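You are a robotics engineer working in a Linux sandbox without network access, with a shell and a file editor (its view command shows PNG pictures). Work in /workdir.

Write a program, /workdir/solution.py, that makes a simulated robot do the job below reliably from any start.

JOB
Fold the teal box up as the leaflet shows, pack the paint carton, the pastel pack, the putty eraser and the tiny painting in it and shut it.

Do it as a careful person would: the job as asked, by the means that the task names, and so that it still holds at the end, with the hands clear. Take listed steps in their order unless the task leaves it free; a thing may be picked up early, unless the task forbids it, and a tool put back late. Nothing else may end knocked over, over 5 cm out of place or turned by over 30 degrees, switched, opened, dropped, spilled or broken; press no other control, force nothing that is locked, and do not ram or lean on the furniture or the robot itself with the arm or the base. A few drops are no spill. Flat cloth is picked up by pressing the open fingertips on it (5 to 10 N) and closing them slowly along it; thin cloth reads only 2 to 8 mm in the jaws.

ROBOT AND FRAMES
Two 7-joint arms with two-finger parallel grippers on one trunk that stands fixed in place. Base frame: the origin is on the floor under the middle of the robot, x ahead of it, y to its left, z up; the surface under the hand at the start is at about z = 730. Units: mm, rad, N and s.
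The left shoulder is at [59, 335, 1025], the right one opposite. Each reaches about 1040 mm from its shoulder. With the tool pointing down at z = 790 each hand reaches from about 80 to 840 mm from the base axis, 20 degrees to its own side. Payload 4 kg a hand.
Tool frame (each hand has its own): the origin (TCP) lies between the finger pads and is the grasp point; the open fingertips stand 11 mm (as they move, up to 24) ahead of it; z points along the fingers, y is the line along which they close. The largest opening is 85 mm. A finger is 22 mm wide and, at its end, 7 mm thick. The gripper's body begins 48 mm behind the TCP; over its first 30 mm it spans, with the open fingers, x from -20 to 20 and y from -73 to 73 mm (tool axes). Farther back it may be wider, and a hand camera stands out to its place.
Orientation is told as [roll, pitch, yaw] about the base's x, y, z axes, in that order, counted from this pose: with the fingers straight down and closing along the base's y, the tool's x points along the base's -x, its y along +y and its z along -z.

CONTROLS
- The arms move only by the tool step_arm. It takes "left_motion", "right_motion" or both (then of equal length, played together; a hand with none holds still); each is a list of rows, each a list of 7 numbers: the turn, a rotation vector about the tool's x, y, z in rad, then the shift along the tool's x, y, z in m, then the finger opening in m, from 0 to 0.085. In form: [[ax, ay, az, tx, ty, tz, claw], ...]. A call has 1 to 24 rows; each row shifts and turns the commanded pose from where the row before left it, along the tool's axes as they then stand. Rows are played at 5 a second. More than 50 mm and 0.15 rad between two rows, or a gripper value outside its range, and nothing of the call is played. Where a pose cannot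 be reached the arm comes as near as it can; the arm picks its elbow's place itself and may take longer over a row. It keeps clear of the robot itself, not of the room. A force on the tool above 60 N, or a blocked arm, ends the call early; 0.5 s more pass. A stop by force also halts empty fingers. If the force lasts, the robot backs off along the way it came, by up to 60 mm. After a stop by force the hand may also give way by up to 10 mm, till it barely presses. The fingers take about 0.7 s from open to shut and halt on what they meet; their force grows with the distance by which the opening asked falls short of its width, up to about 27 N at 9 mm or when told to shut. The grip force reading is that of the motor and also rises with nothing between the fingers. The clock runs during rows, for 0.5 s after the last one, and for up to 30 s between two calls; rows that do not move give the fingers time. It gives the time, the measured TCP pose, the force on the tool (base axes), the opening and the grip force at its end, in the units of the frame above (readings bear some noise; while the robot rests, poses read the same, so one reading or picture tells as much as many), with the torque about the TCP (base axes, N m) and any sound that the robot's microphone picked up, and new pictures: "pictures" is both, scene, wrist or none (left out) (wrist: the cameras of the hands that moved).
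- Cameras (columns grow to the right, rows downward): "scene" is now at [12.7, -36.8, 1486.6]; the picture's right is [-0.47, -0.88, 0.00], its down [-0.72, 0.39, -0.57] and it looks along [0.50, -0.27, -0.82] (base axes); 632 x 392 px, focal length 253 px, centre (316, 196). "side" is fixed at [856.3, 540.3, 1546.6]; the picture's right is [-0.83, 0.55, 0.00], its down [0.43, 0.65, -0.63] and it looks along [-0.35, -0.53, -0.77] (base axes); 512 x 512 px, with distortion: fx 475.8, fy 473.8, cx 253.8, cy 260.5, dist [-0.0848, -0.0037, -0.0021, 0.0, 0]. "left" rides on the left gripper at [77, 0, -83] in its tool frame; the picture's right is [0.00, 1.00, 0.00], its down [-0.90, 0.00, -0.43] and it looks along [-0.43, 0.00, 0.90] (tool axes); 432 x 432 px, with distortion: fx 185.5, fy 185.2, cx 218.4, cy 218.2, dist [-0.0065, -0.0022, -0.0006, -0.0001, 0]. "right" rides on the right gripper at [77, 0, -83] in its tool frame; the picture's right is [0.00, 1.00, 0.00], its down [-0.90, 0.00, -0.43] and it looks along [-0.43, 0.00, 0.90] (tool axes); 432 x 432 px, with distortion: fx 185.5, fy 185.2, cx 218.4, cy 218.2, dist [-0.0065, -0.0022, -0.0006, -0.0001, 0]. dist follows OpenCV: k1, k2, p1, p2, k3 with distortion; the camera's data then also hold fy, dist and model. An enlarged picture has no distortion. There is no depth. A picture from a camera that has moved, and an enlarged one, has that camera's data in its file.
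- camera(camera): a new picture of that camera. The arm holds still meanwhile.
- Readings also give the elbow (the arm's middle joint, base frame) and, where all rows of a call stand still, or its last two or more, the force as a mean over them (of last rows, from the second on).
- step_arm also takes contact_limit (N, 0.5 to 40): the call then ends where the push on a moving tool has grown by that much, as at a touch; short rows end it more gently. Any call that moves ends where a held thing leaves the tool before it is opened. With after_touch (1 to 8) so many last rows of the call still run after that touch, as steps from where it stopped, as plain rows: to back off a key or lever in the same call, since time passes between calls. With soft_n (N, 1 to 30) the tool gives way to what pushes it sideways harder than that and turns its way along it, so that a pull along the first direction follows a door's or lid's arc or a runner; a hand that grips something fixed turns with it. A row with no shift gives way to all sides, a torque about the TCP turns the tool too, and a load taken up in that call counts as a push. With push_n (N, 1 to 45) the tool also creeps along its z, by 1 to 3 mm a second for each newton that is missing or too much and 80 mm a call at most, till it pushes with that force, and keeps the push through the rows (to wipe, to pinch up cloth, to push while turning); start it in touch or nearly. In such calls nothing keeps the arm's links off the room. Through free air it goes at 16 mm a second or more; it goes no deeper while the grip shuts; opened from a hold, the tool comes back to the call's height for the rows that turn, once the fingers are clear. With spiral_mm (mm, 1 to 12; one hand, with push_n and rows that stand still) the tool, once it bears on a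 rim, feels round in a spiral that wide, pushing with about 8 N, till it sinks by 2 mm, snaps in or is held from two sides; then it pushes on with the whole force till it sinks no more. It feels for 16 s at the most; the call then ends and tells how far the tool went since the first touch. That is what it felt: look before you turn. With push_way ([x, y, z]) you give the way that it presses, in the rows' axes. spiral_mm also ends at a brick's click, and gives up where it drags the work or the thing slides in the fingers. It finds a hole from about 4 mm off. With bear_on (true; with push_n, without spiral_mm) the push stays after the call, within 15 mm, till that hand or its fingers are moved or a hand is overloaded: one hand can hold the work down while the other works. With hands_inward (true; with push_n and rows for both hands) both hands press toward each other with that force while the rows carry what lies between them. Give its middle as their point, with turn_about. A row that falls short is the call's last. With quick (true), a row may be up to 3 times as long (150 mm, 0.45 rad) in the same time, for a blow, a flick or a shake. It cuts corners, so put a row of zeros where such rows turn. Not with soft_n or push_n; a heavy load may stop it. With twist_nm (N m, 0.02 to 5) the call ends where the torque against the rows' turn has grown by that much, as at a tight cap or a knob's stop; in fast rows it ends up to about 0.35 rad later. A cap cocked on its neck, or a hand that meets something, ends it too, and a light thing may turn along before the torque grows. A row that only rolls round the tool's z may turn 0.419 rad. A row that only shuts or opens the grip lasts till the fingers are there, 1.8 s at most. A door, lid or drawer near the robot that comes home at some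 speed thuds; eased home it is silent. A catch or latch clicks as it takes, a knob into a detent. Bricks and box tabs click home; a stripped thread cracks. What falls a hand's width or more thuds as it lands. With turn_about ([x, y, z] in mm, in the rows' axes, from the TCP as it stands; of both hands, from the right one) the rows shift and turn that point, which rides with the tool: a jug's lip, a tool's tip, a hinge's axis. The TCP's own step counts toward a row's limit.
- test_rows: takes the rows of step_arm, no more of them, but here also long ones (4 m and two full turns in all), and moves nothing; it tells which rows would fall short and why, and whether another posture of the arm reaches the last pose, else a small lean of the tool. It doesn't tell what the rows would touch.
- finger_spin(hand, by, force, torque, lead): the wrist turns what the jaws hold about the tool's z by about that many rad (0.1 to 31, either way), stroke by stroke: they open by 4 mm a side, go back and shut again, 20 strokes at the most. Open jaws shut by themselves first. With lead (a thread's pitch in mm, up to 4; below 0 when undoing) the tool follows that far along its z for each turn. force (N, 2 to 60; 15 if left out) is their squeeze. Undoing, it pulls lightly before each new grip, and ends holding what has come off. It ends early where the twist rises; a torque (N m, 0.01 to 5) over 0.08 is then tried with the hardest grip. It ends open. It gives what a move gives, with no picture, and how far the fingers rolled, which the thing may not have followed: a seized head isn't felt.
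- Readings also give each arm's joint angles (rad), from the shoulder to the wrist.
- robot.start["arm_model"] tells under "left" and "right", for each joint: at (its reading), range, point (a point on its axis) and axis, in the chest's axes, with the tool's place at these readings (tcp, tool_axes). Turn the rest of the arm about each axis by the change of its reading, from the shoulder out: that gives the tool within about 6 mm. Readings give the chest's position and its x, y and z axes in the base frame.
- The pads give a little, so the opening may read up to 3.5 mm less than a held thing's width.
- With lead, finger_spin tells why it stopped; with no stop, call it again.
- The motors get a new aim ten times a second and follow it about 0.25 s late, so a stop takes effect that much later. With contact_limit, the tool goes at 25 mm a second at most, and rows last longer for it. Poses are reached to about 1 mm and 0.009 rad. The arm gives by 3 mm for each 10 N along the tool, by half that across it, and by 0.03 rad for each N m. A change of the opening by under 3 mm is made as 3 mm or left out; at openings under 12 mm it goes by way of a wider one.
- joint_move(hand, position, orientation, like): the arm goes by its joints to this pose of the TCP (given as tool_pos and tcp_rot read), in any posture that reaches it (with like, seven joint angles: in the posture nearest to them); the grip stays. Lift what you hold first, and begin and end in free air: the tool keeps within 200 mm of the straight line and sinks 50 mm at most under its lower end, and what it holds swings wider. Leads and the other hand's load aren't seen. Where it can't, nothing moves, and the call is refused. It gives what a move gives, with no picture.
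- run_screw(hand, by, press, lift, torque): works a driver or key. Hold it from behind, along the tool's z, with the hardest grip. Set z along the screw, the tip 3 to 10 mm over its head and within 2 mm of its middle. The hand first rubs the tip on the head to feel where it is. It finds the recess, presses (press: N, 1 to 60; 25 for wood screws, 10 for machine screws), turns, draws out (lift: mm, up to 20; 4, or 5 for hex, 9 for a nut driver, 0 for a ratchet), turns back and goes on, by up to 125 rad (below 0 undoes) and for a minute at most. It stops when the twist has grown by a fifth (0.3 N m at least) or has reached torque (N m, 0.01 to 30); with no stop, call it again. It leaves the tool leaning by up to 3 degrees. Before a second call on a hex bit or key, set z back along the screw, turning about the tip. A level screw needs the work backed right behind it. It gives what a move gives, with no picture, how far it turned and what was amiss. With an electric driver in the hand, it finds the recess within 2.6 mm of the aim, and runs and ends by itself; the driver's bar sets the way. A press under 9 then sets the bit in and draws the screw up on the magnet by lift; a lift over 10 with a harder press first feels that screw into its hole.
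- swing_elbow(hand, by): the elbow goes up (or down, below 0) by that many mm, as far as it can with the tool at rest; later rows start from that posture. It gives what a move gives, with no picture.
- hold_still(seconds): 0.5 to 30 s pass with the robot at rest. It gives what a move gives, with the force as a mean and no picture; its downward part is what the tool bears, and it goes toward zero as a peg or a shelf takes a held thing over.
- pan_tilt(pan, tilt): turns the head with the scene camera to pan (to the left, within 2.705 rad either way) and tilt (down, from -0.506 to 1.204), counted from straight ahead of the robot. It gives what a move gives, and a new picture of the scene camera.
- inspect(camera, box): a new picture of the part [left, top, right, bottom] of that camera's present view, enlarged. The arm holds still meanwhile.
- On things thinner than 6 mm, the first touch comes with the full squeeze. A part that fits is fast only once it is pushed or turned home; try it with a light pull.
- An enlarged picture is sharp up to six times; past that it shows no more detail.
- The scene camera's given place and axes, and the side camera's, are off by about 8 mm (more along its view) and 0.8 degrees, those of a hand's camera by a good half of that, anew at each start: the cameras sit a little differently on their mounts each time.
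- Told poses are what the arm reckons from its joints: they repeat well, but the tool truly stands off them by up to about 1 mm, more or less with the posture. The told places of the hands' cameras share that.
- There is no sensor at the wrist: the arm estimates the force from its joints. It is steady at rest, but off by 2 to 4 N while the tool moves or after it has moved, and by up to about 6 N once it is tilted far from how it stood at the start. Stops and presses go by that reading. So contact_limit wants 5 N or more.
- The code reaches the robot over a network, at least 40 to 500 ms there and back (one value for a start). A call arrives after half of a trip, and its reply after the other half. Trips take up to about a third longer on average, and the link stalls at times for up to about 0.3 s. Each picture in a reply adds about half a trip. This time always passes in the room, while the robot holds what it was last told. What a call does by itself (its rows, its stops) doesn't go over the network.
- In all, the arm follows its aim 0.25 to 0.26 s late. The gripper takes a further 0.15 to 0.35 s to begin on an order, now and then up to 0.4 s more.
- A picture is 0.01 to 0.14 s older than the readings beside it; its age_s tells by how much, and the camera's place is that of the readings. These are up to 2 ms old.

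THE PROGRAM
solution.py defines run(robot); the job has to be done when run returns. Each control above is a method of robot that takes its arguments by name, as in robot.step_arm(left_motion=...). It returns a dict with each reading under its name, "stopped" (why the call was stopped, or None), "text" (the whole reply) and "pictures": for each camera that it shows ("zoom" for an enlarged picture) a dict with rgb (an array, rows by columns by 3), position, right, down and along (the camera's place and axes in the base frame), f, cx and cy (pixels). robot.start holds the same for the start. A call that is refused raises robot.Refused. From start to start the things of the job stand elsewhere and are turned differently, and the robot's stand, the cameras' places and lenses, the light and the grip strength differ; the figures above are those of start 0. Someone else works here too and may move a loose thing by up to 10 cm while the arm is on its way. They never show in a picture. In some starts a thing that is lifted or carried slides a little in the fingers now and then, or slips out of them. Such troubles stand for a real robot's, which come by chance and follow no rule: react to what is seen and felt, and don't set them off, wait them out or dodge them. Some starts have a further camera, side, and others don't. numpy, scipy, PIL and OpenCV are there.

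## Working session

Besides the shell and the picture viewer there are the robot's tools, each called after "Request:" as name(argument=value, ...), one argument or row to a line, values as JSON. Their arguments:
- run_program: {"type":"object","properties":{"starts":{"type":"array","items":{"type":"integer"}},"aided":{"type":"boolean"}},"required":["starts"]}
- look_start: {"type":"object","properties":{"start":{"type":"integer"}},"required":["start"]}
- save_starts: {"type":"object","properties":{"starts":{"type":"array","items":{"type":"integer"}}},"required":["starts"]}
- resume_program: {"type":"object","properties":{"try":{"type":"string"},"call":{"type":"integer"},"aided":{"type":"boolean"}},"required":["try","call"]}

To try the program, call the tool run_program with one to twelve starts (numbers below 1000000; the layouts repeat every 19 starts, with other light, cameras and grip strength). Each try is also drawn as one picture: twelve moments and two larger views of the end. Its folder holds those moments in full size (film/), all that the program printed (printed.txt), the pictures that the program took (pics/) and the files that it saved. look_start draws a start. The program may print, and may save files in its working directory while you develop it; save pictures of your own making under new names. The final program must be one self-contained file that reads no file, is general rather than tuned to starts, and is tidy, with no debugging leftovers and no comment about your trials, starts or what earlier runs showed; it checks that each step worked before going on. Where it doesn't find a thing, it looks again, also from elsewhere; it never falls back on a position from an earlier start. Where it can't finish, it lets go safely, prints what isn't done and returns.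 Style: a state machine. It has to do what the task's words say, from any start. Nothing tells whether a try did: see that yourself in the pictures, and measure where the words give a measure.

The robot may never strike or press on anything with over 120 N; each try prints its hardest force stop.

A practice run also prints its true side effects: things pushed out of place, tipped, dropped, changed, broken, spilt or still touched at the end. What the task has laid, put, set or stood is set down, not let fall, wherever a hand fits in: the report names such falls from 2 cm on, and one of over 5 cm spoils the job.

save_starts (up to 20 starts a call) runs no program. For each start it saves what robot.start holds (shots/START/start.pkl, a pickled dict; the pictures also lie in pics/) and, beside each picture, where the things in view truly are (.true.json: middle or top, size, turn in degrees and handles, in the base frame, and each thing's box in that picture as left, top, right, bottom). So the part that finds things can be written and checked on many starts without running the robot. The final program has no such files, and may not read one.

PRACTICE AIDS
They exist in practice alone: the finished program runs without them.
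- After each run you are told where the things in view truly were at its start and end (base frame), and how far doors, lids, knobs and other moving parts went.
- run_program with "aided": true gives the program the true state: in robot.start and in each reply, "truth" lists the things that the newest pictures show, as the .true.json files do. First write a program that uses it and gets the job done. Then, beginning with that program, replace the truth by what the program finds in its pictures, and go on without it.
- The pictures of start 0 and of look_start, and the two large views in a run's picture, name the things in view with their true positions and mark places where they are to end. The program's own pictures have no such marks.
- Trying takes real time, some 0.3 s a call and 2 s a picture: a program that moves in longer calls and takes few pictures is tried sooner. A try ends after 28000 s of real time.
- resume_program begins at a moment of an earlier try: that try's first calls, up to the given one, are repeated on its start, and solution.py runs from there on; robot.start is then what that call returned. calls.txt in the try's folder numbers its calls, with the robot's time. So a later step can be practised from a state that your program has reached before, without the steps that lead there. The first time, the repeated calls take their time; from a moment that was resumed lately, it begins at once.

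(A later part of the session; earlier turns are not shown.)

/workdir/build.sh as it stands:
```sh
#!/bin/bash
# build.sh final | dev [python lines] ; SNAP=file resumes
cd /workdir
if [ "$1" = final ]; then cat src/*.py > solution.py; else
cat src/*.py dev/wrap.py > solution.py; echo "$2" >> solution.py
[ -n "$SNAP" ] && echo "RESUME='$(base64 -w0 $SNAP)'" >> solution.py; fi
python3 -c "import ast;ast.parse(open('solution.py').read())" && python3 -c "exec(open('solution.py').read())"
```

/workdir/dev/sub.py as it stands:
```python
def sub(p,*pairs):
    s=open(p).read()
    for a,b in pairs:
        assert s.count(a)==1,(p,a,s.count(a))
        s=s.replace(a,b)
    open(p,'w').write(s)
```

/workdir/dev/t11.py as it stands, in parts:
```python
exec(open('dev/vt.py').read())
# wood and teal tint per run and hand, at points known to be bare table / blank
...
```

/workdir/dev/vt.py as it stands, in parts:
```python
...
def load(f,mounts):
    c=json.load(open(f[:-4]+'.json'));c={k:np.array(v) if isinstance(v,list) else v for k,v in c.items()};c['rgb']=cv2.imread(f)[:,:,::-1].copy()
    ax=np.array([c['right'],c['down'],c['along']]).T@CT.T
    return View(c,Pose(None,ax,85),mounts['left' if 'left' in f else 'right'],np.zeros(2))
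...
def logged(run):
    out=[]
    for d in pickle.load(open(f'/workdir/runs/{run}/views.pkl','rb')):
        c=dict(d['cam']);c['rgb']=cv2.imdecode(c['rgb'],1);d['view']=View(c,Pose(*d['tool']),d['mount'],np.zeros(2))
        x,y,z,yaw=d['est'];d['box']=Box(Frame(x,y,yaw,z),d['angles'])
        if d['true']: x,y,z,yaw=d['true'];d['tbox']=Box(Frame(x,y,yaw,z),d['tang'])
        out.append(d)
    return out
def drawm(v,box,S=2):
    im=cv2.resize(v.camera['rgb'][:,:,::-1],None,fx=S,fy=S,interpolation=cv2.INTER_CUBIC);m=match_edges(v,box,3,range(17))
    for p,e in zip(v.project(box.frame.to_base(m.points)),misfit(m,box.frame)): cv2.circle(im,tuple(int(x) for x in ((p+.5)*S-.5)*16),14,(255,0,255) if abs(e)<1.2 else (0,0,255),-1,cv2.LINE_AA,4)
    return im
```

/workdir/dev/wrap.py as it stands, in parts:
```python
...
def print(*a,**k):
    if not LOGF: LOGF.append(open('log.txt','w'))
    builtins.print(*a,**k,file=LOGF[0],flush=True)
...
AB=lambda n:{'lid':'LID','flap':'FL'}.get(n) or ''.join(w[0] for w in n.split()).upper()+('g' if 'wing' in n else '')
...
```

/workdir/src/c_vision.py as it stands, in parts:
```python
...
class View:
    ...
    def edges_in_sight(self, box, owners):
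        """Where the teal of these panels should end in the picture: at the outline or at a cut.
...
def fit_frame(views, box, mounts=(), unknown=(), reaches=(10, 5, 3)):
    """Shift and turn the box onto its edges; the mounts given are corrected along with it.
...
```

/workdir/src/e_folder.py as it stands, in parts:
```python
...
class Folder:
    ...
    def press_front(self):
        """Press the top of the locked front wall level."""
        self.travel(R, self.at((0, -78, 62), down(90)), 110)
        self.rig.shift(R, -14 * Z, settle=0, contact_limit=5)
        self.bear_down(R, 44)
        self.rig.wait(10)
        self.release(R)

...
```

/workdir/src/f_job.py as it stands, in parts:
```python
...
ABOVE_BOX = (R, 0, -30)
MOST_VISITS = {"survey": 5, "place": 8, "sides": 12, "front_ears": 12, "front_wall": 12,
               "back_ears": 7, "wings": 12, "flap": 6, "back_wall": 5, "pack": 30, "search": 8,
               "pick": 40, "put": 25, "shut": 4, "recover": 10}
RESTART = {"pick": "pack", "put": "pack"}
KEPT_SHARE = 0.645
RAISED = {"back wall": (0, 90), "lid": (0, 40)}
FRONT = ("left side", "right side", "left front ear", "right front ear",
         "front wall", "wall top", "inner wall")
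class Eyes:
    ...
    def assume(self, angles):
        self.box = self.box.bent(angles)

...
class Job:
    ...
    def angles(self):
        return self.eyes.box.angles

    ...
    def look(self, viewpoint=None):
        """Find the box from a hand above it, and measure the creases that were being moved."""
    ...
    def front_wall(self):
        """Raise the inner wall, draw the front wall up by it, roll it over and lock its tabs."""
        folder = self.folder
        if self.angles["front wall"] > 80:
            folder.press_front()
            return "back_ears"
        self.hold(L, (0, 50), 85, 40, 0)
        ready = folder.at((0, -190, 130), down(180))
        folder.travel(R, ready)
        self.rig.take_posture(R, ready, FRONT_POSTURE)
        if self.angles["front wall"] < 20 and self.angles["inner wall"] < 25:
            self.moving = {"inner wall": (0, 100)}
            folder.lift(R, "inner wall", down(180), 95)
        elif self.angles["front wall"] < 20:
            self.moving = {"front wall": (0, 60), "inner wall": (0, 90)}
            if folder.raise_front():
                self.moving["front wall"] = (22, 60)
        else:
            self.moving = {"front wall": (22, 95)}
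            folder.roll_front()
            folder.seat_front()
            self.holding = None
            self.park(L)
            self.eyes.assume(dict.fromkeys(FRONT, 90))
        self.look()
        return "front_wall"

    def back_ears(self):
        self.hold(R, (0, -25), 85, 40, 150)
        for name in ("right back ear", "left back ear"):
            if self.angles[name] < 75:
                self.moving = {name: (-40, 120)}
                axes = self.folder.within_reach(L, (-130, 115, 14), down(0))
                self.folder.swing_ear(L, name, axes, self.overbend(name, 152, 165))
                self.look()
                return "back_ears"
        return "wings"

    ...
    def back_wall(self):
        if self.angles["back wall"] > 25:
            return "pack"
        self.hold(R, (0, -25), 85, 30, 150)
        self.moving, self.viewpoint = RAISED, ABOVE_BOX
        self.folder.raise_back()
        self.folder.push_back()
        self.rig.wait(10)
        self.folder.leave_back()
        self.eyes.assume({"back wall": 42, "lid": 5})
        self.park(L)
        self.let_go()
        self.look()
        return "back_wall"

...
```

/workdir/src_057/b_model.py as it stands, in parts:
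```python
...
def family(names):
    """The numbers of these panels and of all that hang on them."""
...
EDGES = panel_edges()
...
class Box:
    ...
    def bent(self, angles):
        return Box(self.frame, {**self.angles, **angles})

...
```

```bash
cd /workdir; cat > dev/t12.py <<'EOF'
import sys
exec(open('dev/vt.py').read())
ims=[]
for a in sys.argv[1:]:
    run,c=a.split(':');d={d['call']:d for d in logged(run)}[int(c)];v=d['view']
    box=d['box'];own=np.setdiff1d(EDGES.owner,family(d.get('unknown',())))
    print(a,{AB:round(x) for AB,x in box.angles.items() if abs(x-d['tang'].get(AB,x))>3},{k:round(x) for k,x in d['tang'].items() if abs(x-box.angles[k])>3},[round(fit_frame([v],b,unknown=u)[1],2) for b in (box,box.bent(d['tang'])) for u in((),tuple(d.get('unknown',())))])
    box=fit_frame([v],box)[0];im=drawm(v,box)
    for p in v.edges_in_sight(box,range(17))[1]: cv2.circle(im,tuple(int(x) for x in ((p+.5)*2-.5)*16),8,(255,255,255),-1,cv2.LINE_AA,4)
    ims.append(im[:640,:])
cv2.imwrite('pics/t12.png',np.hstack(ims))
EOF
python3 dev/t12.py 060_start52:383 060_start52:385
```

```text
060_start52:383 {'front wall': 83, 'back wall': 46, 'lid': 5} {'back wall': 40, 'front wall': 89, 'lid': 16} [np.float64(0.46), np.float64(0.5), np.float64(0.72), np.float64(0.72)]
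060_start52:385 {'front wall': 83, 'back wall': 46, 'lid': 5} {'back wall': 40, 'front wall': 89, 'lid': 16} [np.float64(0.61), np.float64(0.68), np.float64(0.62), np.float64(0.66)]
```

View /workdir/pics/t12.png

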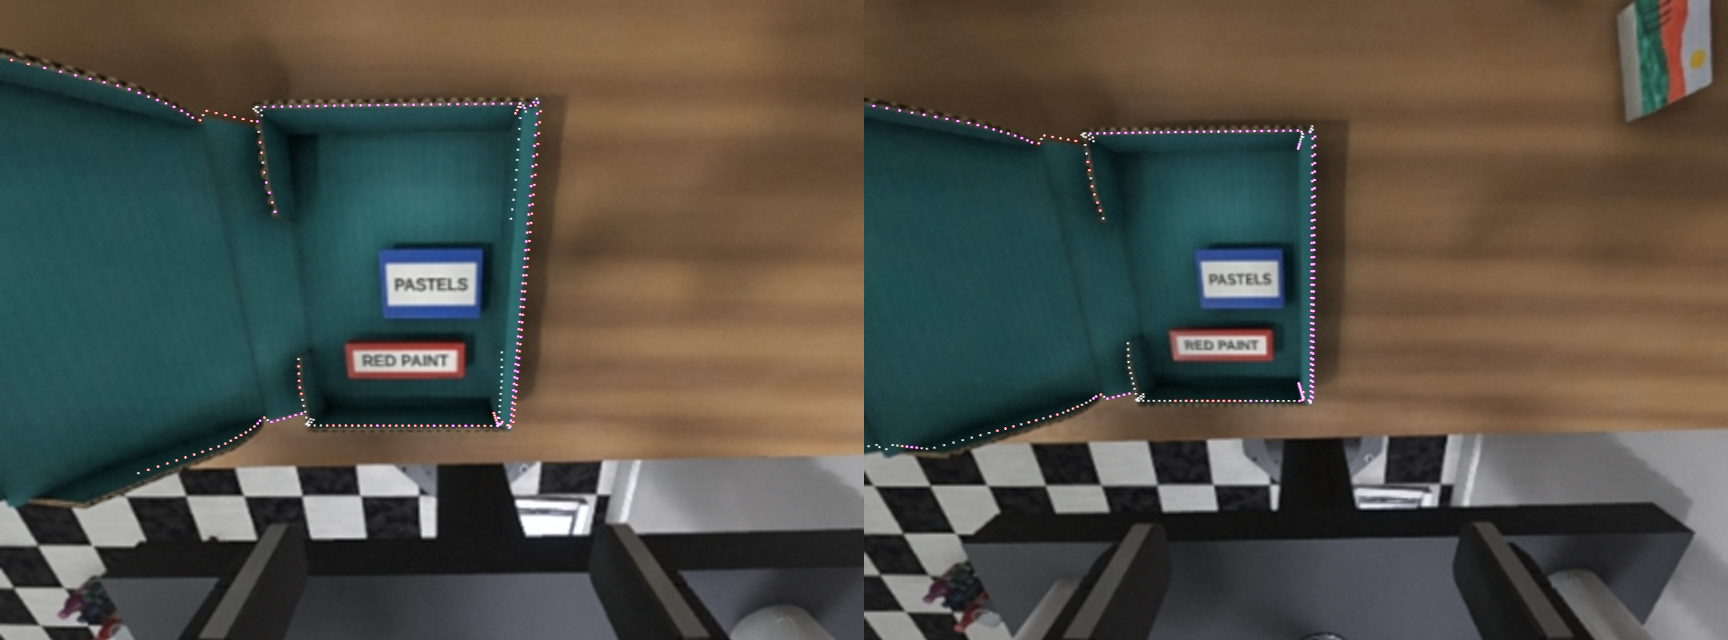

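```bash
cd /workdir; grep -ho ' FW [0-9]*/[0-9]*' runs/05[1-9]*/log.txt runs/06*/log.txt | sort | uniq -c | tr '\n' ' '; echo; grep -h 'roll_front' runs/05[1-9]*/log.txt runs/06*/log.txt | sed 's/.*| r//' | cut -c1-110; grep -h 'seat_front' runs/06*/log.txt | sed 's/.*| r//' | cut -c1-110
```

```text
      1  FW 26/54       1  FW 34/53       1  FW 38/33       1  FW 39/34       4  FW 40/34       4  FW 40/35       1  FW 41/34       1  FW 41/35       1  FW 41/36       1  FW 42/33       2  FW 42/35       1  FW 45/53       1  FW 46/53       1  FW 63/52       1  FW 66/50       1  FW 66/52       1  FW 67/52       1  FW 68/51       1  FW 83/89      10  FW 86/89       1  FW 86/90       1  FW 87/89       1  FW 88/89 
 [ 47.1 -77.1  21.3] F[ 2.  -1.4 12.7] w13 el-43 | FW=90 WT=48 IW=124 RS=87 RFE=90 LFE=90 [ 1.9 -1.2]
 [ 48.4 -76.1  25.5] F[ 4.7 -0.4 15.5] w35 el-32 | FW=91 WT=67 IW=97 RS=88 LS=88 RFE=92 LFE=92 [ 2.  -2.8]
 [ 48.9 -76.4  27.7] F[-0.6 -3.4 20. ] w33 el-50 | FW=91 WT=72 IW=98 RS=88 RFE=92 LFE=92 [2.5 2.1]
 [ 45.6 -67.   26.7] F[-1.2 11.9 17.5] w28 el-44 | FW=86 WT=69 IW=73 RS=89 RFE=89 LFE=89 [-1.3 -4.6]
 [ 45.8 -77.6  14.2] F[-0.2  1.7  2.1] w9 el-115 | RFE=90 RS=88 FW=91 WT=58 IW=122 LFE=90 [0.2 0.7]
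 [ 46.8 -79.2  19.5] F[-0.9 -2.1 10.2] w9 el-52 | LFE=90 FW=91 WT=58 IW=122 RS=88 RFE=90 [-0.5 -0.1]
 [ 46.6 -78.4  15.9] F[ 1.8 -2.4  4.4] w10 el-105 | FW=91 WT=56 IW=123 LFE=90 RFE=90 RS=88 [-1.4  0.3]
 [ 47.  -78.   21.9] F[ 2.5 -1.4 13.1] w11 el-43 | FW=91 WT=51 IW=125 RS=87 LS=87 RFE=90 LFE=90 LBE=-13 RBE=-6
 [ 47.4 -78.2  16.6] F[ 4.1 -0.7  7.3] w9 el-37 | FW=91 WT=56 IW=122 RS=88 RFE=90 LFE=90 [ 1.3 -0.5]
 [ 46.  -78.2  17.2] F[ 1.2 -1.6  8.2] w9 el-13 | RS=88 RFE=90 FW=91 WT=56 IW=123 LFE=90 [-1.1  0.1]
 [ 47.7 -76.3  24.8] F[ 0.2 -5.5 16.3] w34 el-13 | RS=88 RFE=92 FW=91 WT=70 IW=99 LFE=92 [-0.1  1. ]
 [ 46.7 -67.8  27.5] F[ 1.6 11.3 17.6] w30 el-16 | FW=86 WT=71 IW=73 LS=89 LFE=89 [-2.6 -2.1]
 [ 46.8 -75.3  22.1] F[ 0.9  0.  12.6] w16 el-39 | RS=87 FW=90 LFE=90 IW=124 WT=40 RFE=90 [-0.6 -0.2]
 [ 47.7 -77.2  20.1] F[-2.9 -2.7 13.3] w9 el-93 | LFE=90 FW=91 WT=56 IW=123 RS=88 RFE=90 [-0.2  1. ]
 [ 46.3 -78.3  16.5] F[ 1.6 -1.4  6. ] w9 el-21 | RS=88 RFE=90 FW=91 WT=57 IW=122 LFE=90 [-1.1  0.3]
 [ 46.7 -78.   17.8] F[ 2.7 -3.9  9.1] w10 el-53 | FW=91 RS=88 LFE=90 IW=123 WT=57 RFE=90 [0.7 1. ]
 [ 48.1 -78.8  18. ] F[1.8 0.  8.4] w10 el-54 | RS=88 FW=91 RFE=90 WT=55 IW=123 LFE=90 [-0.3 -0.3]
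 [ 46.  -76.   17.9] F[ 0.9 -0.2  7.5] w15 el-49 | RS=87 FW=90 IW=124 WT=45 RFE=90 LFE=90 [ 0.5 -0.1]
 [ 47.3 -76.1  19.9] F[-1.   3.8 10.5] w14 el-51 | LFE=90 FW=90 WT=47 IW=124 RS=87 RFE=90 [0.8 0.3]
 [ 46.3 -77.5  17.2] F[2.4 0.1 5.7] w9 el-52 | RS=88 FW=91 LFE=90 IW=122 WT=57 RFE=90 [0.1 1.1]
 [ 46.5 -77.3  16.5] F[ 1.9 -1.3  5. ] w9 el-56 | LFE=90 FW=91 WT=57 IW=122 RFE=90 RS=88 [0.9 0.6]
 [ 46.3 -76.5  16.3] F[1.3 1.3 4.6] w12 el-39 | RS=87 RFE=90 FW=91 WT=52 IW=124 LFE=90 [-0.5  1.8]
 [ 45.3 -78.2  78.8] F[-0.2  1.2 -0.4] w30 el-68 | LS=89 RS=89 IW=91 WT=88 [-3.5  2.7]
 [ 47.7 -78.   80.8] F[ 1.4  2.1 -0.9] w30 el-70 | LS=89 WT=88 IW=91 RS=89 [-2.8  1.7]
 [ 46.7 -77.4  80.1] F[3.1 0.9 0.2] w30 el-70 | IW=92 WT=87 [-2.1  1.6]
 [ 45.2 -76.4  79.7] F[-0.5  1.   0.5] w30 el-74 | LS=89 WT=88 IW=91 RS=89 [-4.1  4.6]
 [ 45.7 -77.6  77.8] F[-1.3  1.  -1.1] w30 el-56 | RS=89 WT=88 IW=91 [-4.4  3.8]
```

```bash
cd /workdir; python3 - <<'EOF'
exec(open('dev/sub.py').read())
sub('src/f_job.py',
('''        if self.angles["front wall"] > 80:
            folder.press_front()
            return "back_ears"
''','''        if self.angles["front wall"] > LOCKED_WALL:
            return "wall_top"
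'''),
('''    def back_ears(self):
''','''    def wall_top(self):
        """Press the top of the front wall level and see that the wall stays locked."""
        self.moving = {"front wall": (22, 95)}
        self.folder.press_front()
        self.look()
        if self.angles["front wall"] <= LOCKED_WALL:
            return "front_wall"
        self.eyes.assume({"front wall": 89.5})
        return "back_ears"

    def back_ears(self):
'''),
('''KEPT_SHARE = 0.645
''','''KEPT_SHARE = 0.645
LOCKED_WALL = 76
'''),
('''"front_wall": 12,
               "back_ears": 7, "wings": 12, "flap": 6, "back_wall": 5, "pack": 30, "search": 8,
               "pick": 40, "put": 25, "shut": 4, "recover": 10}''','''"front_wall": 12,
               "wall_top": 4, "back_ears": 7, "wings": 12, "flap": 6, "back_wall": 5, "pack": 30,
               "search": 8, "pick": 40, "put": 25, "shut": 4, "recover": 10}'''),
('{"back wall": 42, "lid": 5}','{"back wall": 40, "lid": 15}'))
EOF
./build.sh dev
```

```text
(no output)
```

Request:
run_program(
  starts=[53,54,55,56,39],
  aided=true,
)

```text
start 53: the program ran to its end; ended at 1087 s after 446 calls; force stops 0; side effects: none; picture: runs/061_start53/film.png
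truly, at the start (base frame, mm): teal box middle [435.0, 46.0, 731.0], turned 9.0 degrees; paint carton middle [352.0, -212.0, 740.0], turned 90.0 degrees; teal box inside top [435.0, 48.0, 733.0], turned 9.0 degrees; pastel pack middle [474.0, -259.0, 739.0], turned 171.0 degrees; putty eraser middle [600.0, -325.0, 738.0], turned 82.0 degrees; tiny painting middle [644.0, -217.0, 738.0], turned 165.0 degrees; teal box back wall middle [419.0, 151.0, 731.0], turned to -0.0 degrees (shut 90.0, open 0.0); teal box right side middle [559.0, 65.0, 731.0], turned to 0.0 degrees (shut 90.0, open 0.0); teal box front wall middle [451.0, -58.0, 731.0], turned to -0.0 degrees (shut 90.0, open 0.0); teal box wall top middle [455.0, -85.0, 731.0], turned to -0.0 degrees (shut 90.0, open 0.0); teal box right back ear middle [543.0, 169.0, 731.0], turned to 0.0 degrees (shut 90.0, open 0.0); teal box left side middle [311.0, 27.0, 731.0], turned to 0.0 degrees (shut 90.0, open 0.0); teal box right front ear middle [575.0, -41.0, 731.0], turned to -0.0 degrees (shut 90.0, open 0.0); teal box inner wall middle [459.0, -112.0, 731.0], turned to -0.0 degrees (shut 90.0, open 0.0); teal box left back ear middle [295.0, 132.0, 731.0], turned to 0.0 degrees (shut 90.0, open 0.0); teal box left front ear middle [327.0, -79.0, 731.0], turned to -0.0 degrees (shut 90.0, open 0.0)
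truly, at the end (base frame, mm): teal box middle [445.0, 25.0, 731.0], turned -2.0 degrees; paint carton middle [393.0, 25.0, 743.0], turned 87.0 degrees; teal box inside top [446.0, 27.0, 733.0], turned -2.0 degrees; pastel pack middle [449.0, 2.0, 742.0], turned 88.0 degrees; putty eraser middle [451.0, 67.0, 741.0], turned -2.0 degrees; tiny painting middle [506.0, 22.0, 741.0], turned -92.0 degrees; teal box wall top middle [443.0, -53.0, 780.0], turned to 86.7 degrees (shut 90.0, open 0.0); teal box front wall middle [443.0, -57.0, 756.0], turned to 89.4 degrees (shut 90.0, open 0.0); teal box inner wall middle [443.0, -50.0, 756.0], turned to 92.5 degrees (shut 90.0, open 0.0); teal box lid flap middle [443.0, -45.0, 759.0], turned to 86.6 degrees (shut 90.0, open 0.0); teal box right front ear middle [515.0, -56.0, 756.0], turned to 89.6 degrees (shut 90.0, open 0.0); teal box left front ear middle [370.0, -51.0, 756.0], turned to 89.6 degrees (shut 90.0, open 0.0); teal box lid middle [446.0, 32.0, 779.0], turned to 93.1 degrees (shut 90.0, open 0.0); teal box right lid wing middle [541.0, 26.0, 760.0], turned to 93.3 degrees (shut 90.0, open 0.0); teal box right side middle [547.0, 22.0, 756.0], turned to 89.3 degrees (shut 90.0, open 0.0); teal box left lid wing middle [350.0, 33.0, 760.0], turned to 93.6 degrees (shut 90.0, open 0.0)
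truly, parts that move: teal box back wall turns from 90 (shut) to 0 (open) degrees: -0 at the start, -1.2 to 90.5 on the way, 87.4 at the end; teal box right side turns from 90 (shut) to 0 (open) degrees: 0 at the start, 0 to 142.4 on the way, 89.3 at the end; teal box front wall turns from 90 (shut) to 0 (open) degrees: -0 at the start, -0.1 to 90.7 on the way, 89.4 at the end; teal box wall top turns from 90 (shut) to 0 (open) degrees: -0 at the start, -0 to 89.9 on the way, 86.7 at the end; teal box right back ear turns from 90 (shut) to 0 (open) degrees: 0 at the start, -17.7 to 146.5 on the way, 89.4 at the end; teal box left side turns from 90 (shut) to 0 (open) degrees: 0 at the start, 0 to 145.5 on the way, 89.3 at the end; teal box right front ear turns from 90 (shut) to 0 (open) degrees: -0 at the start, -17.7 to 142.6 on the way, 89.6 at the end; teal box inner wall turns from 90 (shut) to 0 (open) degrees: -0 at the start, -0 to 124.1 on the way, 92.5 at the end
END done #446 t1087 BW=87 RS=89 FW=89 WT=87 RBE=89 LS=89 RFE=90 IW=92 LBE=89 LFE=90 FL=87 RWg=93 LID=93 LWg=94 | survey1 place2 sides5 front_ears3 front_wall4 wall_top1 back_ears3 wings5 flap2 back_wall2 pack5 pick4 put4 shut1 | stops 0

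start 54: the program ran to its end; ended at 1090 s after 457 calls; force stops 0; side effects: none; picture: runs/061_start54/film.png
truly, at the start (base frame, mm): teal box middle [504.0, 48.0, 731.0], turned -15.0 degrees; paint carton middle [467.0, -209.0, 740.0], turned 176.0 degrees; teal box inside top [505.0, 50.0, 733.0], turned -15.0 degrees; pastel pack middle [721.0, -344.0, 739.0], turned 77.0 degrees; putty eraser middle [501.0, -344.0, 738.0], turned 78.0 degrees; tiny painting middle [408.0, -281.0, 738.0], turned 149.0 degrees; teal box left front ear middle [355.0, -22.0, 731.0], turned to -0.0 degrees (shut 90.0, open 0.0); teal box left side middle [383.0, 81.0, 731.0], turned to 0.0 degrees (shut 90.0, open 0.0); teal box front wall middle [476.0, -54.0, 731.0], turned to -0.0 degrees (shut 90.0, open 0.0); teal box wall top middle [469.0, -80.0, 731.0], turned to -0.0 degrees (shut 90.0, open 0.0); teal box inner wall middle [462.0, -106.0, 731.0], turned to -0.0 degrees (shut 90.0, open 0.0); teal box left back ear middle [411.0, 183.0, 731.0], turned to 0.0 degrees (shut 90.0, open 0.0); teal box back wall middle [533.0, 150.0, 731.0], turned to -0.0 degrees (shut 90.0, open 0.0); teal box right front ear middle [597.0, -89.0, 731.0], turned to -0.0 degrees (shut 90.0, open 0.0); teal box right side middle [626.0, 15.0, 731.0], turned to 0.0 degrees (shut 90.0, open 0.0); teal box left lid wing middle [449.0, 281.0, 731.0], turned to 0.0 degrees (shut 90.0, open 0.0)
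truly, at the end (base frame, mm): teal box middle [457.0, 46.0, 731.0], turned -3.0 degrees; paint carton middle [404.0, 49.0, 743.0], turned 87.0 degrees; teal box inside top [457.0, 48.0, 733.0], turned -3.0 degrees; pastel pack middle [460.0, 23.0, 742.0], turned 87.0 degrees; putty eraser middle [464.0, 87.0, 741.0], turned -2.0 degrees; tiny painting middle [517.0, 46.0, 741.0], turned -93.0 degrees; teal box wall top middle [453.0, -32.0, 780.0], turned to 87.6 degrees (shut 90.0, open 0.0); teal box front wall middle [453.0, -36.0, 756.0], turned to 89.4 degrees (shut 90.0, open 0.0); teal box inner wall middle [453.0, -28.0, 756.0], turned to 91.5 degrees (shut 90.0, open 0.0); teal box lid flap middle [453.0, -24.0, 758.0], turned to 86.3 degrees (shut 90.0, open 0.0); teal box right front ear middle [525.0, -36.0, 756.0], turned to 89.6 degrees (shut 90.0, open 0.0); teal box left front ear middle [381.0, -29.0, 756.0], turned to 89.6 degrees (shut 90.0, open 0.0); teal box lid middle [457.0, 53.0, 778.0], turned to 93.3 degrees (shut 90.0, open 0.0); teal box right lid wing middle [553.0, 46.0, 760.0], turned to 91.8 degrees (shut 90.0, open 0.0); teal box right side middle [558.0, 41.0, 756.0], turned to 89.3 degrees (shut 90.0, open 0.0); teal box left lid wing middle [361.0, 55.0, 760.0], turned to 93.8 degrees (shut 90.0, open 0.0)
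truly, parts that move: teal box left front ear turns from 90 (shut) to 0 (open) degrees: -0 at the start, -27.9 to 144.7 on the way, 89.6 at the end; teal box left side turns from 90 (shut) to 0 (open) degrees: 0 at the start, 0 to 146.6 on the way, 89.1 at the end; teal box front wall turns from 90 (shut) to 0 (open) degrees: -0 at the start, -0.1 to 90.6 on the way, 89.4 at the end; teal box wall top turns from 90 (shut) to 0 (open) degrees: -0 at the start, -0 to 90.6 on the way, 87.6 at the end; teal box inner wall turns from 90 (shut) to 0 (open) degrees: -0 at the start, -0 to 124 on the way, 91.5 at the end; teal box left back ear turns from 90 (shut) to 0 (open) degrees: 0 at the start, -27.9 to 147.5 on the way, 89.4 at the end; teal box back wall turns from 90 (shut) to 0 (open) degrees: -0 at the start, -1.1 to 90.6 on the way, 87.4 at the end; teal box right front ear turns from 90 (shut) to 0 (open) degrees: -0 at the start, -12.7 to 144 on the way, 89.6 at the end
END done #457 t1090 LFE=90 LS=89 FW=89 WT=88 IW=92 LBE=89 BW=87 RFE=90 RS=89 LWg=95 FL=86 LID=93 RWg=92 RBE=89 | survey1 place2 sides5 front_ears3 front_wall4 wall_top1 back_ears3 wings5 flap2 back_wall2 pack6 pick5 put5 shut1 | stops 1

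start 55: the program ran to its end; ended at 1146 s after 458 calls; force stops 0; side effects: none; picture: runs/061_start55/film.png
truly, at the start (base frame, mm): teal box middle [572.0, 69.0, 731.0], turned 16.0 degrees; paint carton middle [435.0, -315.0, 740.0], turned -103.0 degrees; teal box inside top [571.0, 70.0, 733.0], turned 16.0 degrees; pastel pack middle [645.0, -364.0, 739.0], turned -84.0 degrees; putty eraser middle [569.0, -225.0, 738.0], turned 46.0 degrees; tiny painting middle [663.0, -177.0, 738.0], turned -21.0 degrees; teal box left side middle [451.0, 35.0, 731.0], turned to 0.0 degrees (shut 90.0, open 0.0); teal box left back ear middle [422.0, 136.0, 731.0], turned to 0.0 degrees (shut 90.0, open 0.0); teal box left front ear middle [480.0, -69.0, 731.0], turned to -0.0 degrees (shut 90.0, open 0.0); teal box left lid wing middle [404.0, 239.0, 731.0], turned to 0.0 degrees (shut 90.0, open 0.0); teal box back wall middle [543.0, 170.0, 731.0], turned to -0.0 degrees (shut 90.0, open 0.0); teal box inner wall middle [615.0, -86.0, 731.0], turned to 0.0 degrees (shut 90.0, open 0.0); teal box wall top middle [608.0, -60.0, 731.0], turned to -0.0 degrees (shut 90.0, open 0.0); teal box front wall middle [600.0, -33.0, 731.0], turned to -0.0 degrees (shut 90.0, open 0.0); teal box lid middle [516.0, 267.0, 731.0], turned to 0.0 degrees (shut 90.0, open 0.0)
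truly, at the end (base frame, mm): teal box middle [450.0, 49.0, 731.0], turned -1.0 degrees; paint carton middle [398.0, 50.0, 743.0], turned -92.0 degrees; teal box inside top [450.0, 51.0, 733.0], turned -1.0 degrees; pastel pack middle [454.0, 26.0, 742.0], turned -90.0 degrees; putty eraser middle [457.0, 90.0, 741.0], turned -1.0 degrees; tiny painting middle [511.0, 47.0, 741.0], turned 89.0 degrees; teal box wall top middle [449.0, -30.0, 780.0], turned to 86.1 degrees (shut 90.0, open 0.0); teal box front wall middle [449.0, -33.0, 756.0], turned to 89.4 degrees (shut 90.0, open 0.0); teal box inner wall middle [449.0, -26.0, 756.0], turned to 93.5 degrees (shut 90.0, open 0.0); teal box lid flap middle [449.0, -21.0, 757.0], turned to 85.6 degrees (shut 90.0, open 0.0); teal box right front ear middle [522.0, -30.0, 756.0], turned to 89.6 degrees (shut 90.0, open 0.0); teal box left front ear middle [377.0, -28.0, 756.0], turned to 89.6 degrees (shut 90.0, open 0.0); teal box lid middle [450.0, 56.0, 778.0], turned to 93.6 degrees (shut 90.0, open 0.0); teal box right lid wing middle [546.0, 52.0, 760.0], turned to 92.5 degrees (shut 90.0, open 0.0); teal box right side middle [552.0, 48.0, 756.0], turned to 89.4 degrees (shut 90.0, open 0.0); teal box left lid wing middle [355.0, 55.0, 760.0], turned to 94.0 degrees (shut 90.0, open 0.0)
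truly, parts that move: teal box left side turns from 90 (shut) to 0 (open) degrees: 0 at the start, 0 to 146.7 on the way, 89.1 at the end; teal box left back ear turns from 90 (shut) to 0 (open) degrees: 0 at the start, -28 to 146.6 on the way, 89.4 at the end; teal box left front ear turns from 90 (shut) to 0 (open) degrees: -0 at the start, -28.1 to 143.6 on the way, 89.6 at the end; teal box left lid wing turns from 90 (shut) to 0 (open) degrees: 0 at the start, 0 to 158.6 on the way, 94 at the end; teal box back wall turns from 90 (shut) to 0 (open) degrees: -0 at the start, -1.2 to 90.5 on the way, 87.4 at the end; teal box inner wall turns from 90 (shut) to 0 (open) degrees: 0 at the start, 0 to 124.5 on the way, 93.5 at the end; teal box wall top turns from 90 (shut) to 0 (open) degrees: -0 at the start, -0 to 89.8 on the way, 86.1 at the end; teal box front wall turns from 90 (shut) to 0 (open) degrees: -0 at the start, -0.1 to 90.6 on the way, 89.4 at the end
END done #458 t1146 LS=89 LBE=89 LFE=90 LWg=95 BW=87 IW=94 WT=86 FW=89 LID=94 FL=86 RWg=92 RBE=89 RS=89 RFE=90 | survey1 place2 sides6 front_ears3 front_wall4 wall_top1 back_ears3 wings5 flap2 back_wall2 pack5 pick4 put4 shut1 | stops 0

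start 56: the program ran to its end; ended at 1195 s after 447 calls; force stops 0; side effects: none; picture: runs/061_start56/film.png
truly, at the start (base frame, mm): teal box middle [467.0, -17.0, 731.0], turned -8.0 degrees; paint carton middle [482.0, -296.0, 740.0], turned 117.0 degrees; teal box inside top [467.0, -15.0, 733.0], turned -8.0 degrees; pastel pack middle [591.0, -361.0, 739.0], turned -8.0 degrees; putty eraser middle [701.0, -410.0, 738.0], turned 116.0 degrees; tiny painting middle [700.0, -262.0, 738.0], turned 34.0 degrees; teal box left side middle [343.0, 1.0, 731.0], turned to 0.0 degrees (shut 90.0, open 0.0); teal box left back ear middle [358.0, 105.0, 731.0], turned to 0.0 degrees (shut 90.0, open 0.0); teal box back wall middle [482.0, 88.0, 731.0], turned to -0.0 degrees (shut 90.0, open 0.0); teal box left front ear middle [327.0, -105.0, 731.0], turned to -0.0 degrees (shut 90.0, open 0.0); teal box front wall middle [452.0, -122.0, 731.0], turned to -0.0 degrees (shut 90.0, open 0.0); teal box wall top middle [448.0, -149.0, 731.0], turned to -0.0 degrees (shut 90.0, open 0.0); teal box left lid wing middle [383.0, 207.0, 731.0], turned to 0.0 degrees (shut 90.0, open 0.0); teal box inner wall middle [444.0, -175.0, 731.0], turned to -0.0 degrees (shut 90.0, open 0.0); teal box lid middle [497.0, 187.0, 731.0], turned to 0.0 degrees (shut 90.0, open 0.0); teal box right side middle [591.0, -35.0, 731.0], turned to 0.0 degrees (shut 90.0, open 0.0)
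truly, at the end (base frame, mm): teal box middle [446.0, 58.0, 731.0], turned -1.0 degrees; paint carton middle [396.0, 59.0, 743.0], turned 88.0 degrees; teal box inside top [446.0, 60.0, 733.0], turned -1.0 degrees; pastel pack middle [453.0, 36.0, 742.0], turned -91.0 degrees; putty eraser middle [454.0, 99.0, 741.0], turned 0.0 degrees; tiny painting middle [509.0, 56.0, 741.0], turned 88.0 degrees; teal box wall top middle [445.0, -21.0, 780.0], turned to 85.6 degrees (shut 90.0, open 0.0); teal box front wall middle [445.0, -24.0, 756.0], turned to 89.4 degrees (shut 90.0, open 0.0); teal box inner wall middle [445.0, -17.0, 756.0], turned to 93.6 degrees (shut 90.0, open 0.0); teal box lid flap middle [445.0, -12.0, 757.0], turned to 86.1 degrees (shut 90.0, open 0.0); teal box right front ear middle [517.0, -22.0, 756.0], turned to 89.6 degrees (shut 90.0, open 0.0); teal box left front ear middle [372.0, -19.0, 756.0], turned to 89.6 degrees (shut 90.0, open 0.0); teal box lid middle [446.0, 65.0, 778.0], turned to 93.6 degrees (shut 90.0, open 0.0); teal box right lid wing middle [543.0, 60.0, 760.0], turned to 92.2 degrees (shut 90.0, open 0.0); teal box right side middle [548.0, 56.0, 756.0], turned to 89.4 degrees (shut 90.0, open 0.0); teal box left lid wing middle [350.0, 64.0, 760.0], turned to 93.4 degrees (shut 90.0, open 0.0)
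truly, parts that move: teal box left side turns from 90 (shut) to 0 (open) degrees: 0 at the start, 0 to 146.7 on the way, 89.1 at the end; teal box left back ear turns from 90 (shut) to 0 (open) degrees: 0 at the start, -27.9 to 147.2 on the way, 89.4 at the end; teal box back wall turns from 90 (shut) to 0 (open) degrees: -0 at the start, -0.8 to 90.6 on the way, 87.4 at the end; teal box left front ear turns from 90 (shut) to 0 (open) degrees: -0 at the start, -27.9 to 142.2 on the way, 89.6 at the end; teal box front wall turns from 90 (shut) to 0 (open) degrees: -0 at the start, -0.2 to 90.7 on the way, 89.4 at the end; teal box wall top turns from 90 (shut) to 0 (open) degrees: -0 at the start, -0 to 89.5 on the way, 85.6 at the end; teal box left lid wing turns from 90 (shut) to 0 (open) degrees: 0 at the start, 0 to 156.7 on the way, 93.4 at the end; teal box inner wall turns from 90 (shut) to 0 (open) degrees: -0 at the start, -0 to 124.9 on the way, 93.6 at the end
END done #447 t1195 LS=89 LBE=89 BW=87 LFE=90 FW=89 WT=86 LWg=94 IW=94 LID=94 RS=89 FL=86 RFE=90 RWg=92 RBE=89 | survey1 place2 sides5 front_ears3 front_wall4 wall_top1 back_ears3 wings5 flap2 back_wall2 pack5 pick4 put4 shut1 | stops 0

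start 39: the program ran to its end; ended at 1380 s after 599 calls; force stops 0; side effects: none; picture: runs/061_start39/film.png
truly, at the start (base frame, mm): teal box middle [501.0, 121.0, 731.0], turned 147.0 degrees; paint carton middle [511.0, -327.0, 740.0], turned 153.0 degrees; teal box inside top [500.0, 120.0, 733.0], turned 147.0 degrees; pastel pack middle [509.0, -236.0, 739.0], turned -37.0 degrees; putty eraser middle [564.0, -136.0, 738.0], turned 138.0 degrees; tiny painting middle [748.0, -311.0, 738.0], turned -100.0 degrees; teal box front wall middle [559.0, 210.0, 731.0], turned to -0.0 degrees (shut 90.0, open 0.0); teal box wall top middle [573.0, 233.0, 731.0], turned to -0.0 degrees (shut 90.0, open 0.0); teal box inner wall middle [588.0, 256.0, 731.0], turned to -0.0 degrees (shut 90.0, open 0.0); teal box right side middle [396.0, 189.0, 731.0], turned to 0.0 degrees (shut 90.0, open 0.0); teal box left side middle [607.0, 53.0, 731.0], turned to 0.0 degrees (shut 90.0, open 0.0); teal box left lid wing middle [485.0, -117.0, 731.0], turned to 0.0 degrees (shut 90.0, open 0.0); teal box right front ear middle [454.0, 280.0, 731.0], turned to -0.0 degrees (shut 90.0, open 0.0); teal box back wall middle [444.0, 32.0, 731.0], turned to -0.0 degrees (shut 90.0, open 0.0); teal box left front ear middle [665.0, 144.0, 731.0], turned to -0.0 degrees (shut 90.0, open 0.0); teal box lid flap middle [338.0, -133.0, 731.0], turned to 0.0 degrees (shut 90.0, open 0.0)
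truly, at the end (base frame, mm): teal box middle [462.0, 97.0, 731.0], turned 0.0 degrees; paint carton middle [410.0, 96.0, 743.0], turned 89.0 degrees; teal box inside top [462.0, 99.0, 733.0], turned 0.0 degrees; pastel pack middle [466.0, 74.0, 742.0], turned -90.0 degrees; putty eraser middle [467.0, 137.0, 741.0], turned 180.0 degrees; tiny painting middle [489.0, -65.0, 738.0], turned -90.0 degrees; teal box wall top middle [462.0, 18.0, 780.0], turned to 88.3 degrees (shut 90.0, open 0.0); teal box lid flap middle [463.0, 301.0, 905.0], turned to 47.9 degrees (shut 90.0, open 0.0); teal box left front ear middle [389.0, 19.0, 756.0], turned to 89.6 degrees (shut 90.0, open 0.0); teal box left side middle [360.0, 97.0, 756.0], turned to 89.1 degrees (shut 90.0, open 0.0); teal box inner wall middle [462.0, 22.0, 756.0], turned to 90.8 degrees (shut 90.0, open 0.0); teal box left lid wing middle [367.0, 248.0, 837.0], turned to 94.5 degrees (shut 90.0, open 0.0); teal box front wall middle [462.0, 15.0, 756.0], turned to 89.4 degrees (shut 90.0, open 0.0); teal box left back ear middle [388.0, 177.0, 756.0], turned to 87.1 degrees (shut 90.0, open 0.0); teal box lid middle [463.0, 260.0, 824.0], turned to 14.9 degrees (shut 90.0, open 0.0); teal box right front ear middle [535.0, 18.0, 756.0], turned to 89.6 degrees (shut 90.0, open 0.0)
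truly, parts that move: teal box front wall turns from 90 (shut) to 0 (open) degrees: -0 at the start, -0.1 to 90.7 on the way, 89.4 at the end; teal box wall top turns from 90 (shut) to 0 (open) degrees: -0 at the start, -0 to 89.8 on the way, 88.3 at the end; teal box inner wall turns from 90 (shut) to 0 (open) degrees: -0 at the start, -0 to 124.9 on the way, 90.8 at the end; teal box right side turns from 90 (shut) to 0 (open) degrees: 0 at the start, -0.2 to 141.1 on the way, 89.1 at the end; teal box left side turns from 90 (shut) to 0 (open) degrees: 0 at the start, -0.2 to 147.3 on the way, 89.1 at the end; teal box left lid wing turns from 90 (shut) to 0 (open) degrees: 0 at the start, 0 to 157.9 on the way, 94.5 at the end; teal box right front ear turns from 90 (shut) to 0 (open) degrees: -0 at the start, -13.7 to 142.3 on the way, 89.6 at the end; teal box back wall turns from 90 (shut) to 0 (open) degrees: -0 at the start, -1.2 to 81.3 on the way, 39.3 at the end
END pick #599 t1380 FW=89 WT=88 IW=91 RS=89 LS=89 LWg=94 RFE=90 BW=39 LFE=90 FL=48 LID=15 LBE=87 RBE=87 RWg=93 | survey1 place3 sides5 front_ears3 front_wall4 wall_top1 back_ears3 wings5 flap2 back_wall2 pack14 pick15 put12 | stops 1
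```

```bash
cd /workdir; sed -n '/== pack/,$p' runs/061_start39/log.txt | grep -v '^$' | grep -v '^== pack' | sed 's/mv .*| BW/BW/' | cut -c1-250 | sed -n '10,24p'
```

```text
  #408 sh 0.70 BW 36/39? LID 15/15 [paint  q0.83 off[2.  3.5] e[-2.2 -3.8] -1] [pastel q0.70 off[-6.   0.5] e[ 4.1 -1.9] 0] [putty  q0.60 off[-0.   1.5] e[ 2.  -2.4] -1]
== pick #408 t1016 <tiny p q0.81 e[-1.4 -3.3] 0>
== put #413 t1029 (check_grip z72.0 w70.0 g34) [tiny p q0.31 off[-16.8 -23.6] e[16.9 20.1] 0] (leave z5.8 w70.0 g34)
  #429 sh 0.72 BW 37/39? LID 16/15 [paint  q0.79 off[2.5 3. ] e[-2.6 -3.3] 0] [pastel q0.72 off[-5.5  0.5] e[ 3.7 -1.8] -0] [putty  q0.60 off[-0.   1.5] e[ 2.  -2.3] -1]
== pick #429 t1060 <tiny p q0.71 e[-1. -2.] 0>
== put #434 t1072
   STOP 437 stopped in row 4 (right hand): the held thing left the tool; the commanded pose is now the measured one
  #439 sh 0.71 BW 36/39? LID 16/15 [paint  q0.80 off[2. 3.] e[-2.3 -3.2] 0] [pastel q0.73 off[-6.   0.5] e[ 4.1 -1.8] -0] [putty  q0.60 off[-0.   1.5] e[ 1.9 -2.3] -2]
== pick #439 t1079 <tiny p q0.67 e[0.6 2.5] 0>
== pick #441 t1082 <tiny p q0.72 e[-0.6 -3. ] -0> (leave z2.8 w60.1 g0)
  #450 sh 0.70 BW 36/39? LID 16/15 [paint  q0.82 off[2.5 3. ] e[-2.6 -3.2] -1] [pastel q0.69 off[-6. -0.] e[ 4.2 -1.2] -0] [putty  q0.60 off[-0.   1.5] e[ 1.9 -2.3] -1]
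== pick #450 t1098 <tiny p q0.68 e[-0.6 -4. ] -0>
== pick #452 t1101 <tiny p q0.70 e[-0.1 -2.5] 0>
== put #457 t1110 (check_grip z72.4 w70.0 g34) [tiny p q0.31 off[ 22.7 -22.8] e[-23.1  19.1] -1] (leave z6.5 w70.0 g34)
  #473 sh 0.70 BW 36/39? LID 16/15 [paint  q0.80 off[2.5 3. ] e[-2.6 -3.3] 0] [pastel q0.73 off[-5.   0.5] e[ 3.2 -1.9] -0] [putty  q0.60 off[-0.   1.5] e[ 2.  -2.2] -2]
```

```bash
cd /workdir; grep -ho 'check_grip[^]]*\][^]]*\][^]]*\]' runs/058*/log.txt runs/06*/log.txt | sed 's/check_grip z[0-9.]* //; s/ g[0-9]*) / /' | sort -k2,2 | cut -c1-62 | paste - - | column -t -s$'\t' | head -40; python3 -c "
import pickle
print([(d['call'],d['state']) for d in pickle.load(open('runs/061_start39/views.pkl','rb')) if d['state'] in ('put',)][:8])"
```

```text
[(368, 'put'), (384, 'put'), (401, 'put'), (417, 'put'), (461, 'put'), (482, 'put'), (503, 'put'), (524, 'put')]bash: column: command not found
```

```bash
cd /workdir; cat > dev/t13.py <<'EOF'
import sys
exec(open('dev/vt.py').read())
ims=[]
for a in sys.argv[1:]:
    run,c=a.split(':');ds=[d for d in logged(run) if d['state']=='put'];v=ds[int(c)]['view']
    g=lambda x:np.repeat((x*255).astype(np.uint8)[...,None],3,2)
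    ims.append(np.vstack([v.camera['rgb'][60:380,60:380,::-1],g(v.thing*(0.5+0.5*v.clear))[60:380,60:380]]))
cv2.imwrite('pics/t13.png',np.hstack(ims))
EOF
python3 dev/t13.py 061_start39:3 061_start39:4 061_start56:3 061_start56:2 061_start56:0; grep -ho 'check_grip[^)]*) \[[^]]*\]' runs/058*/log.txt runs/06*/log.txt | sed 's/check_grip z[0-9.]* //; s/ g[0-9]*) / /; s/e\[.*//; s/  */ /g' | grep -v 'paint ' | sort -k2,2 | tr '\n' ';'
```

```text
w47.9 [pastel q0.40 off[-0. 2.];w47.9 [pastel q0.42 off[ 0. -1.5];w47.9 [pastel q0.42 off[1. 0.];w47.9 [pastel q0.45 off[ 1.5 -1. ];w47.9 [pastel q0.47 off[-0.5 -1. ];w48.0 [pastel q0.39 off[ 0.1 -3.5];w48.0 [pastel q0.44 off[ 0.5 -1.5];w48.0 [pastel q0.45 off[-2.1 1.9];w48.0 [pastel q0.46 off[ 1.5 -1.5];w48.0 [pastel q0.47 off[-1.6 0.2];w48.1 [pastel q0.44 off[-0.5 0.5];w48.1 [pastel q0.52 off[ 1.5 -1. ];w44.8 [putty q0.56 off[-0.7 -1.7];w44.9 [putty q0.49 off[1. 0.5];w44.9 [putty q0.53 off[-2.5 -0.5];w44.9 [putty q0.57 off[-0.4 -3.5];w45.2 [putty q0.49 off[-5.5 -0.1];w45.2 [putty q0.50 off[0.5 0.5];w45.2 [putty q0.52 off[-2. -0.1];w45.2 [putty q0.52 off[0.4 2. ];w45.2 [putty q0.52 off[3.5 0. ];w45.2 [putty q0.56 off[-2. 2.];w45.4 [putty q0.52 off[2.5 0.5];w69.8 [tiny p q0.36 off[ 0.5 -0.5];w69.8 [tiny p q0.40 off[1. 0.5];w69.9 [tiny p q0.31 off[-3.5 -0.6];w69.9 [tiny p q0.32 off[ 2. -1.4];w69.9 [tiny p q0.32 off[-0.9 -3. ];w69.9 [tiny p q0.40 off[-1.4 -2.1];w70.0 [tiny p q0.23 off[-6. -2.1];w70.0 [tiny p q0.30 off[ 21.5 -23.5];w70.0 [tiny p q0.30 off[ 23.2 -22.8];w70.0 [tiny p q0.31 off[ 22.7 -22.8];w70.0 [tiny p q0.31 off[-16.8 -23.6];w70.0 [tiny p q0.32 off[15.9 22.1];w70.0 [tiny p q0.33 off[ 0.1 -3.5];w70.0 [tiny p q0.33 off[-15.8 -23.1];w70.0 [tiny p q0.33 off[-16.3 -23.1];w70.0 [tiny p q0.34 off[ 21.9 -23.1];w70.0 [tiny p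 q0.34 off[-0.5 -1.5];w70.0 [tiny p q0.34 off[-1.1 -2.2];w70.0 [tiny p q0.34 off[17.5 24.5];
```

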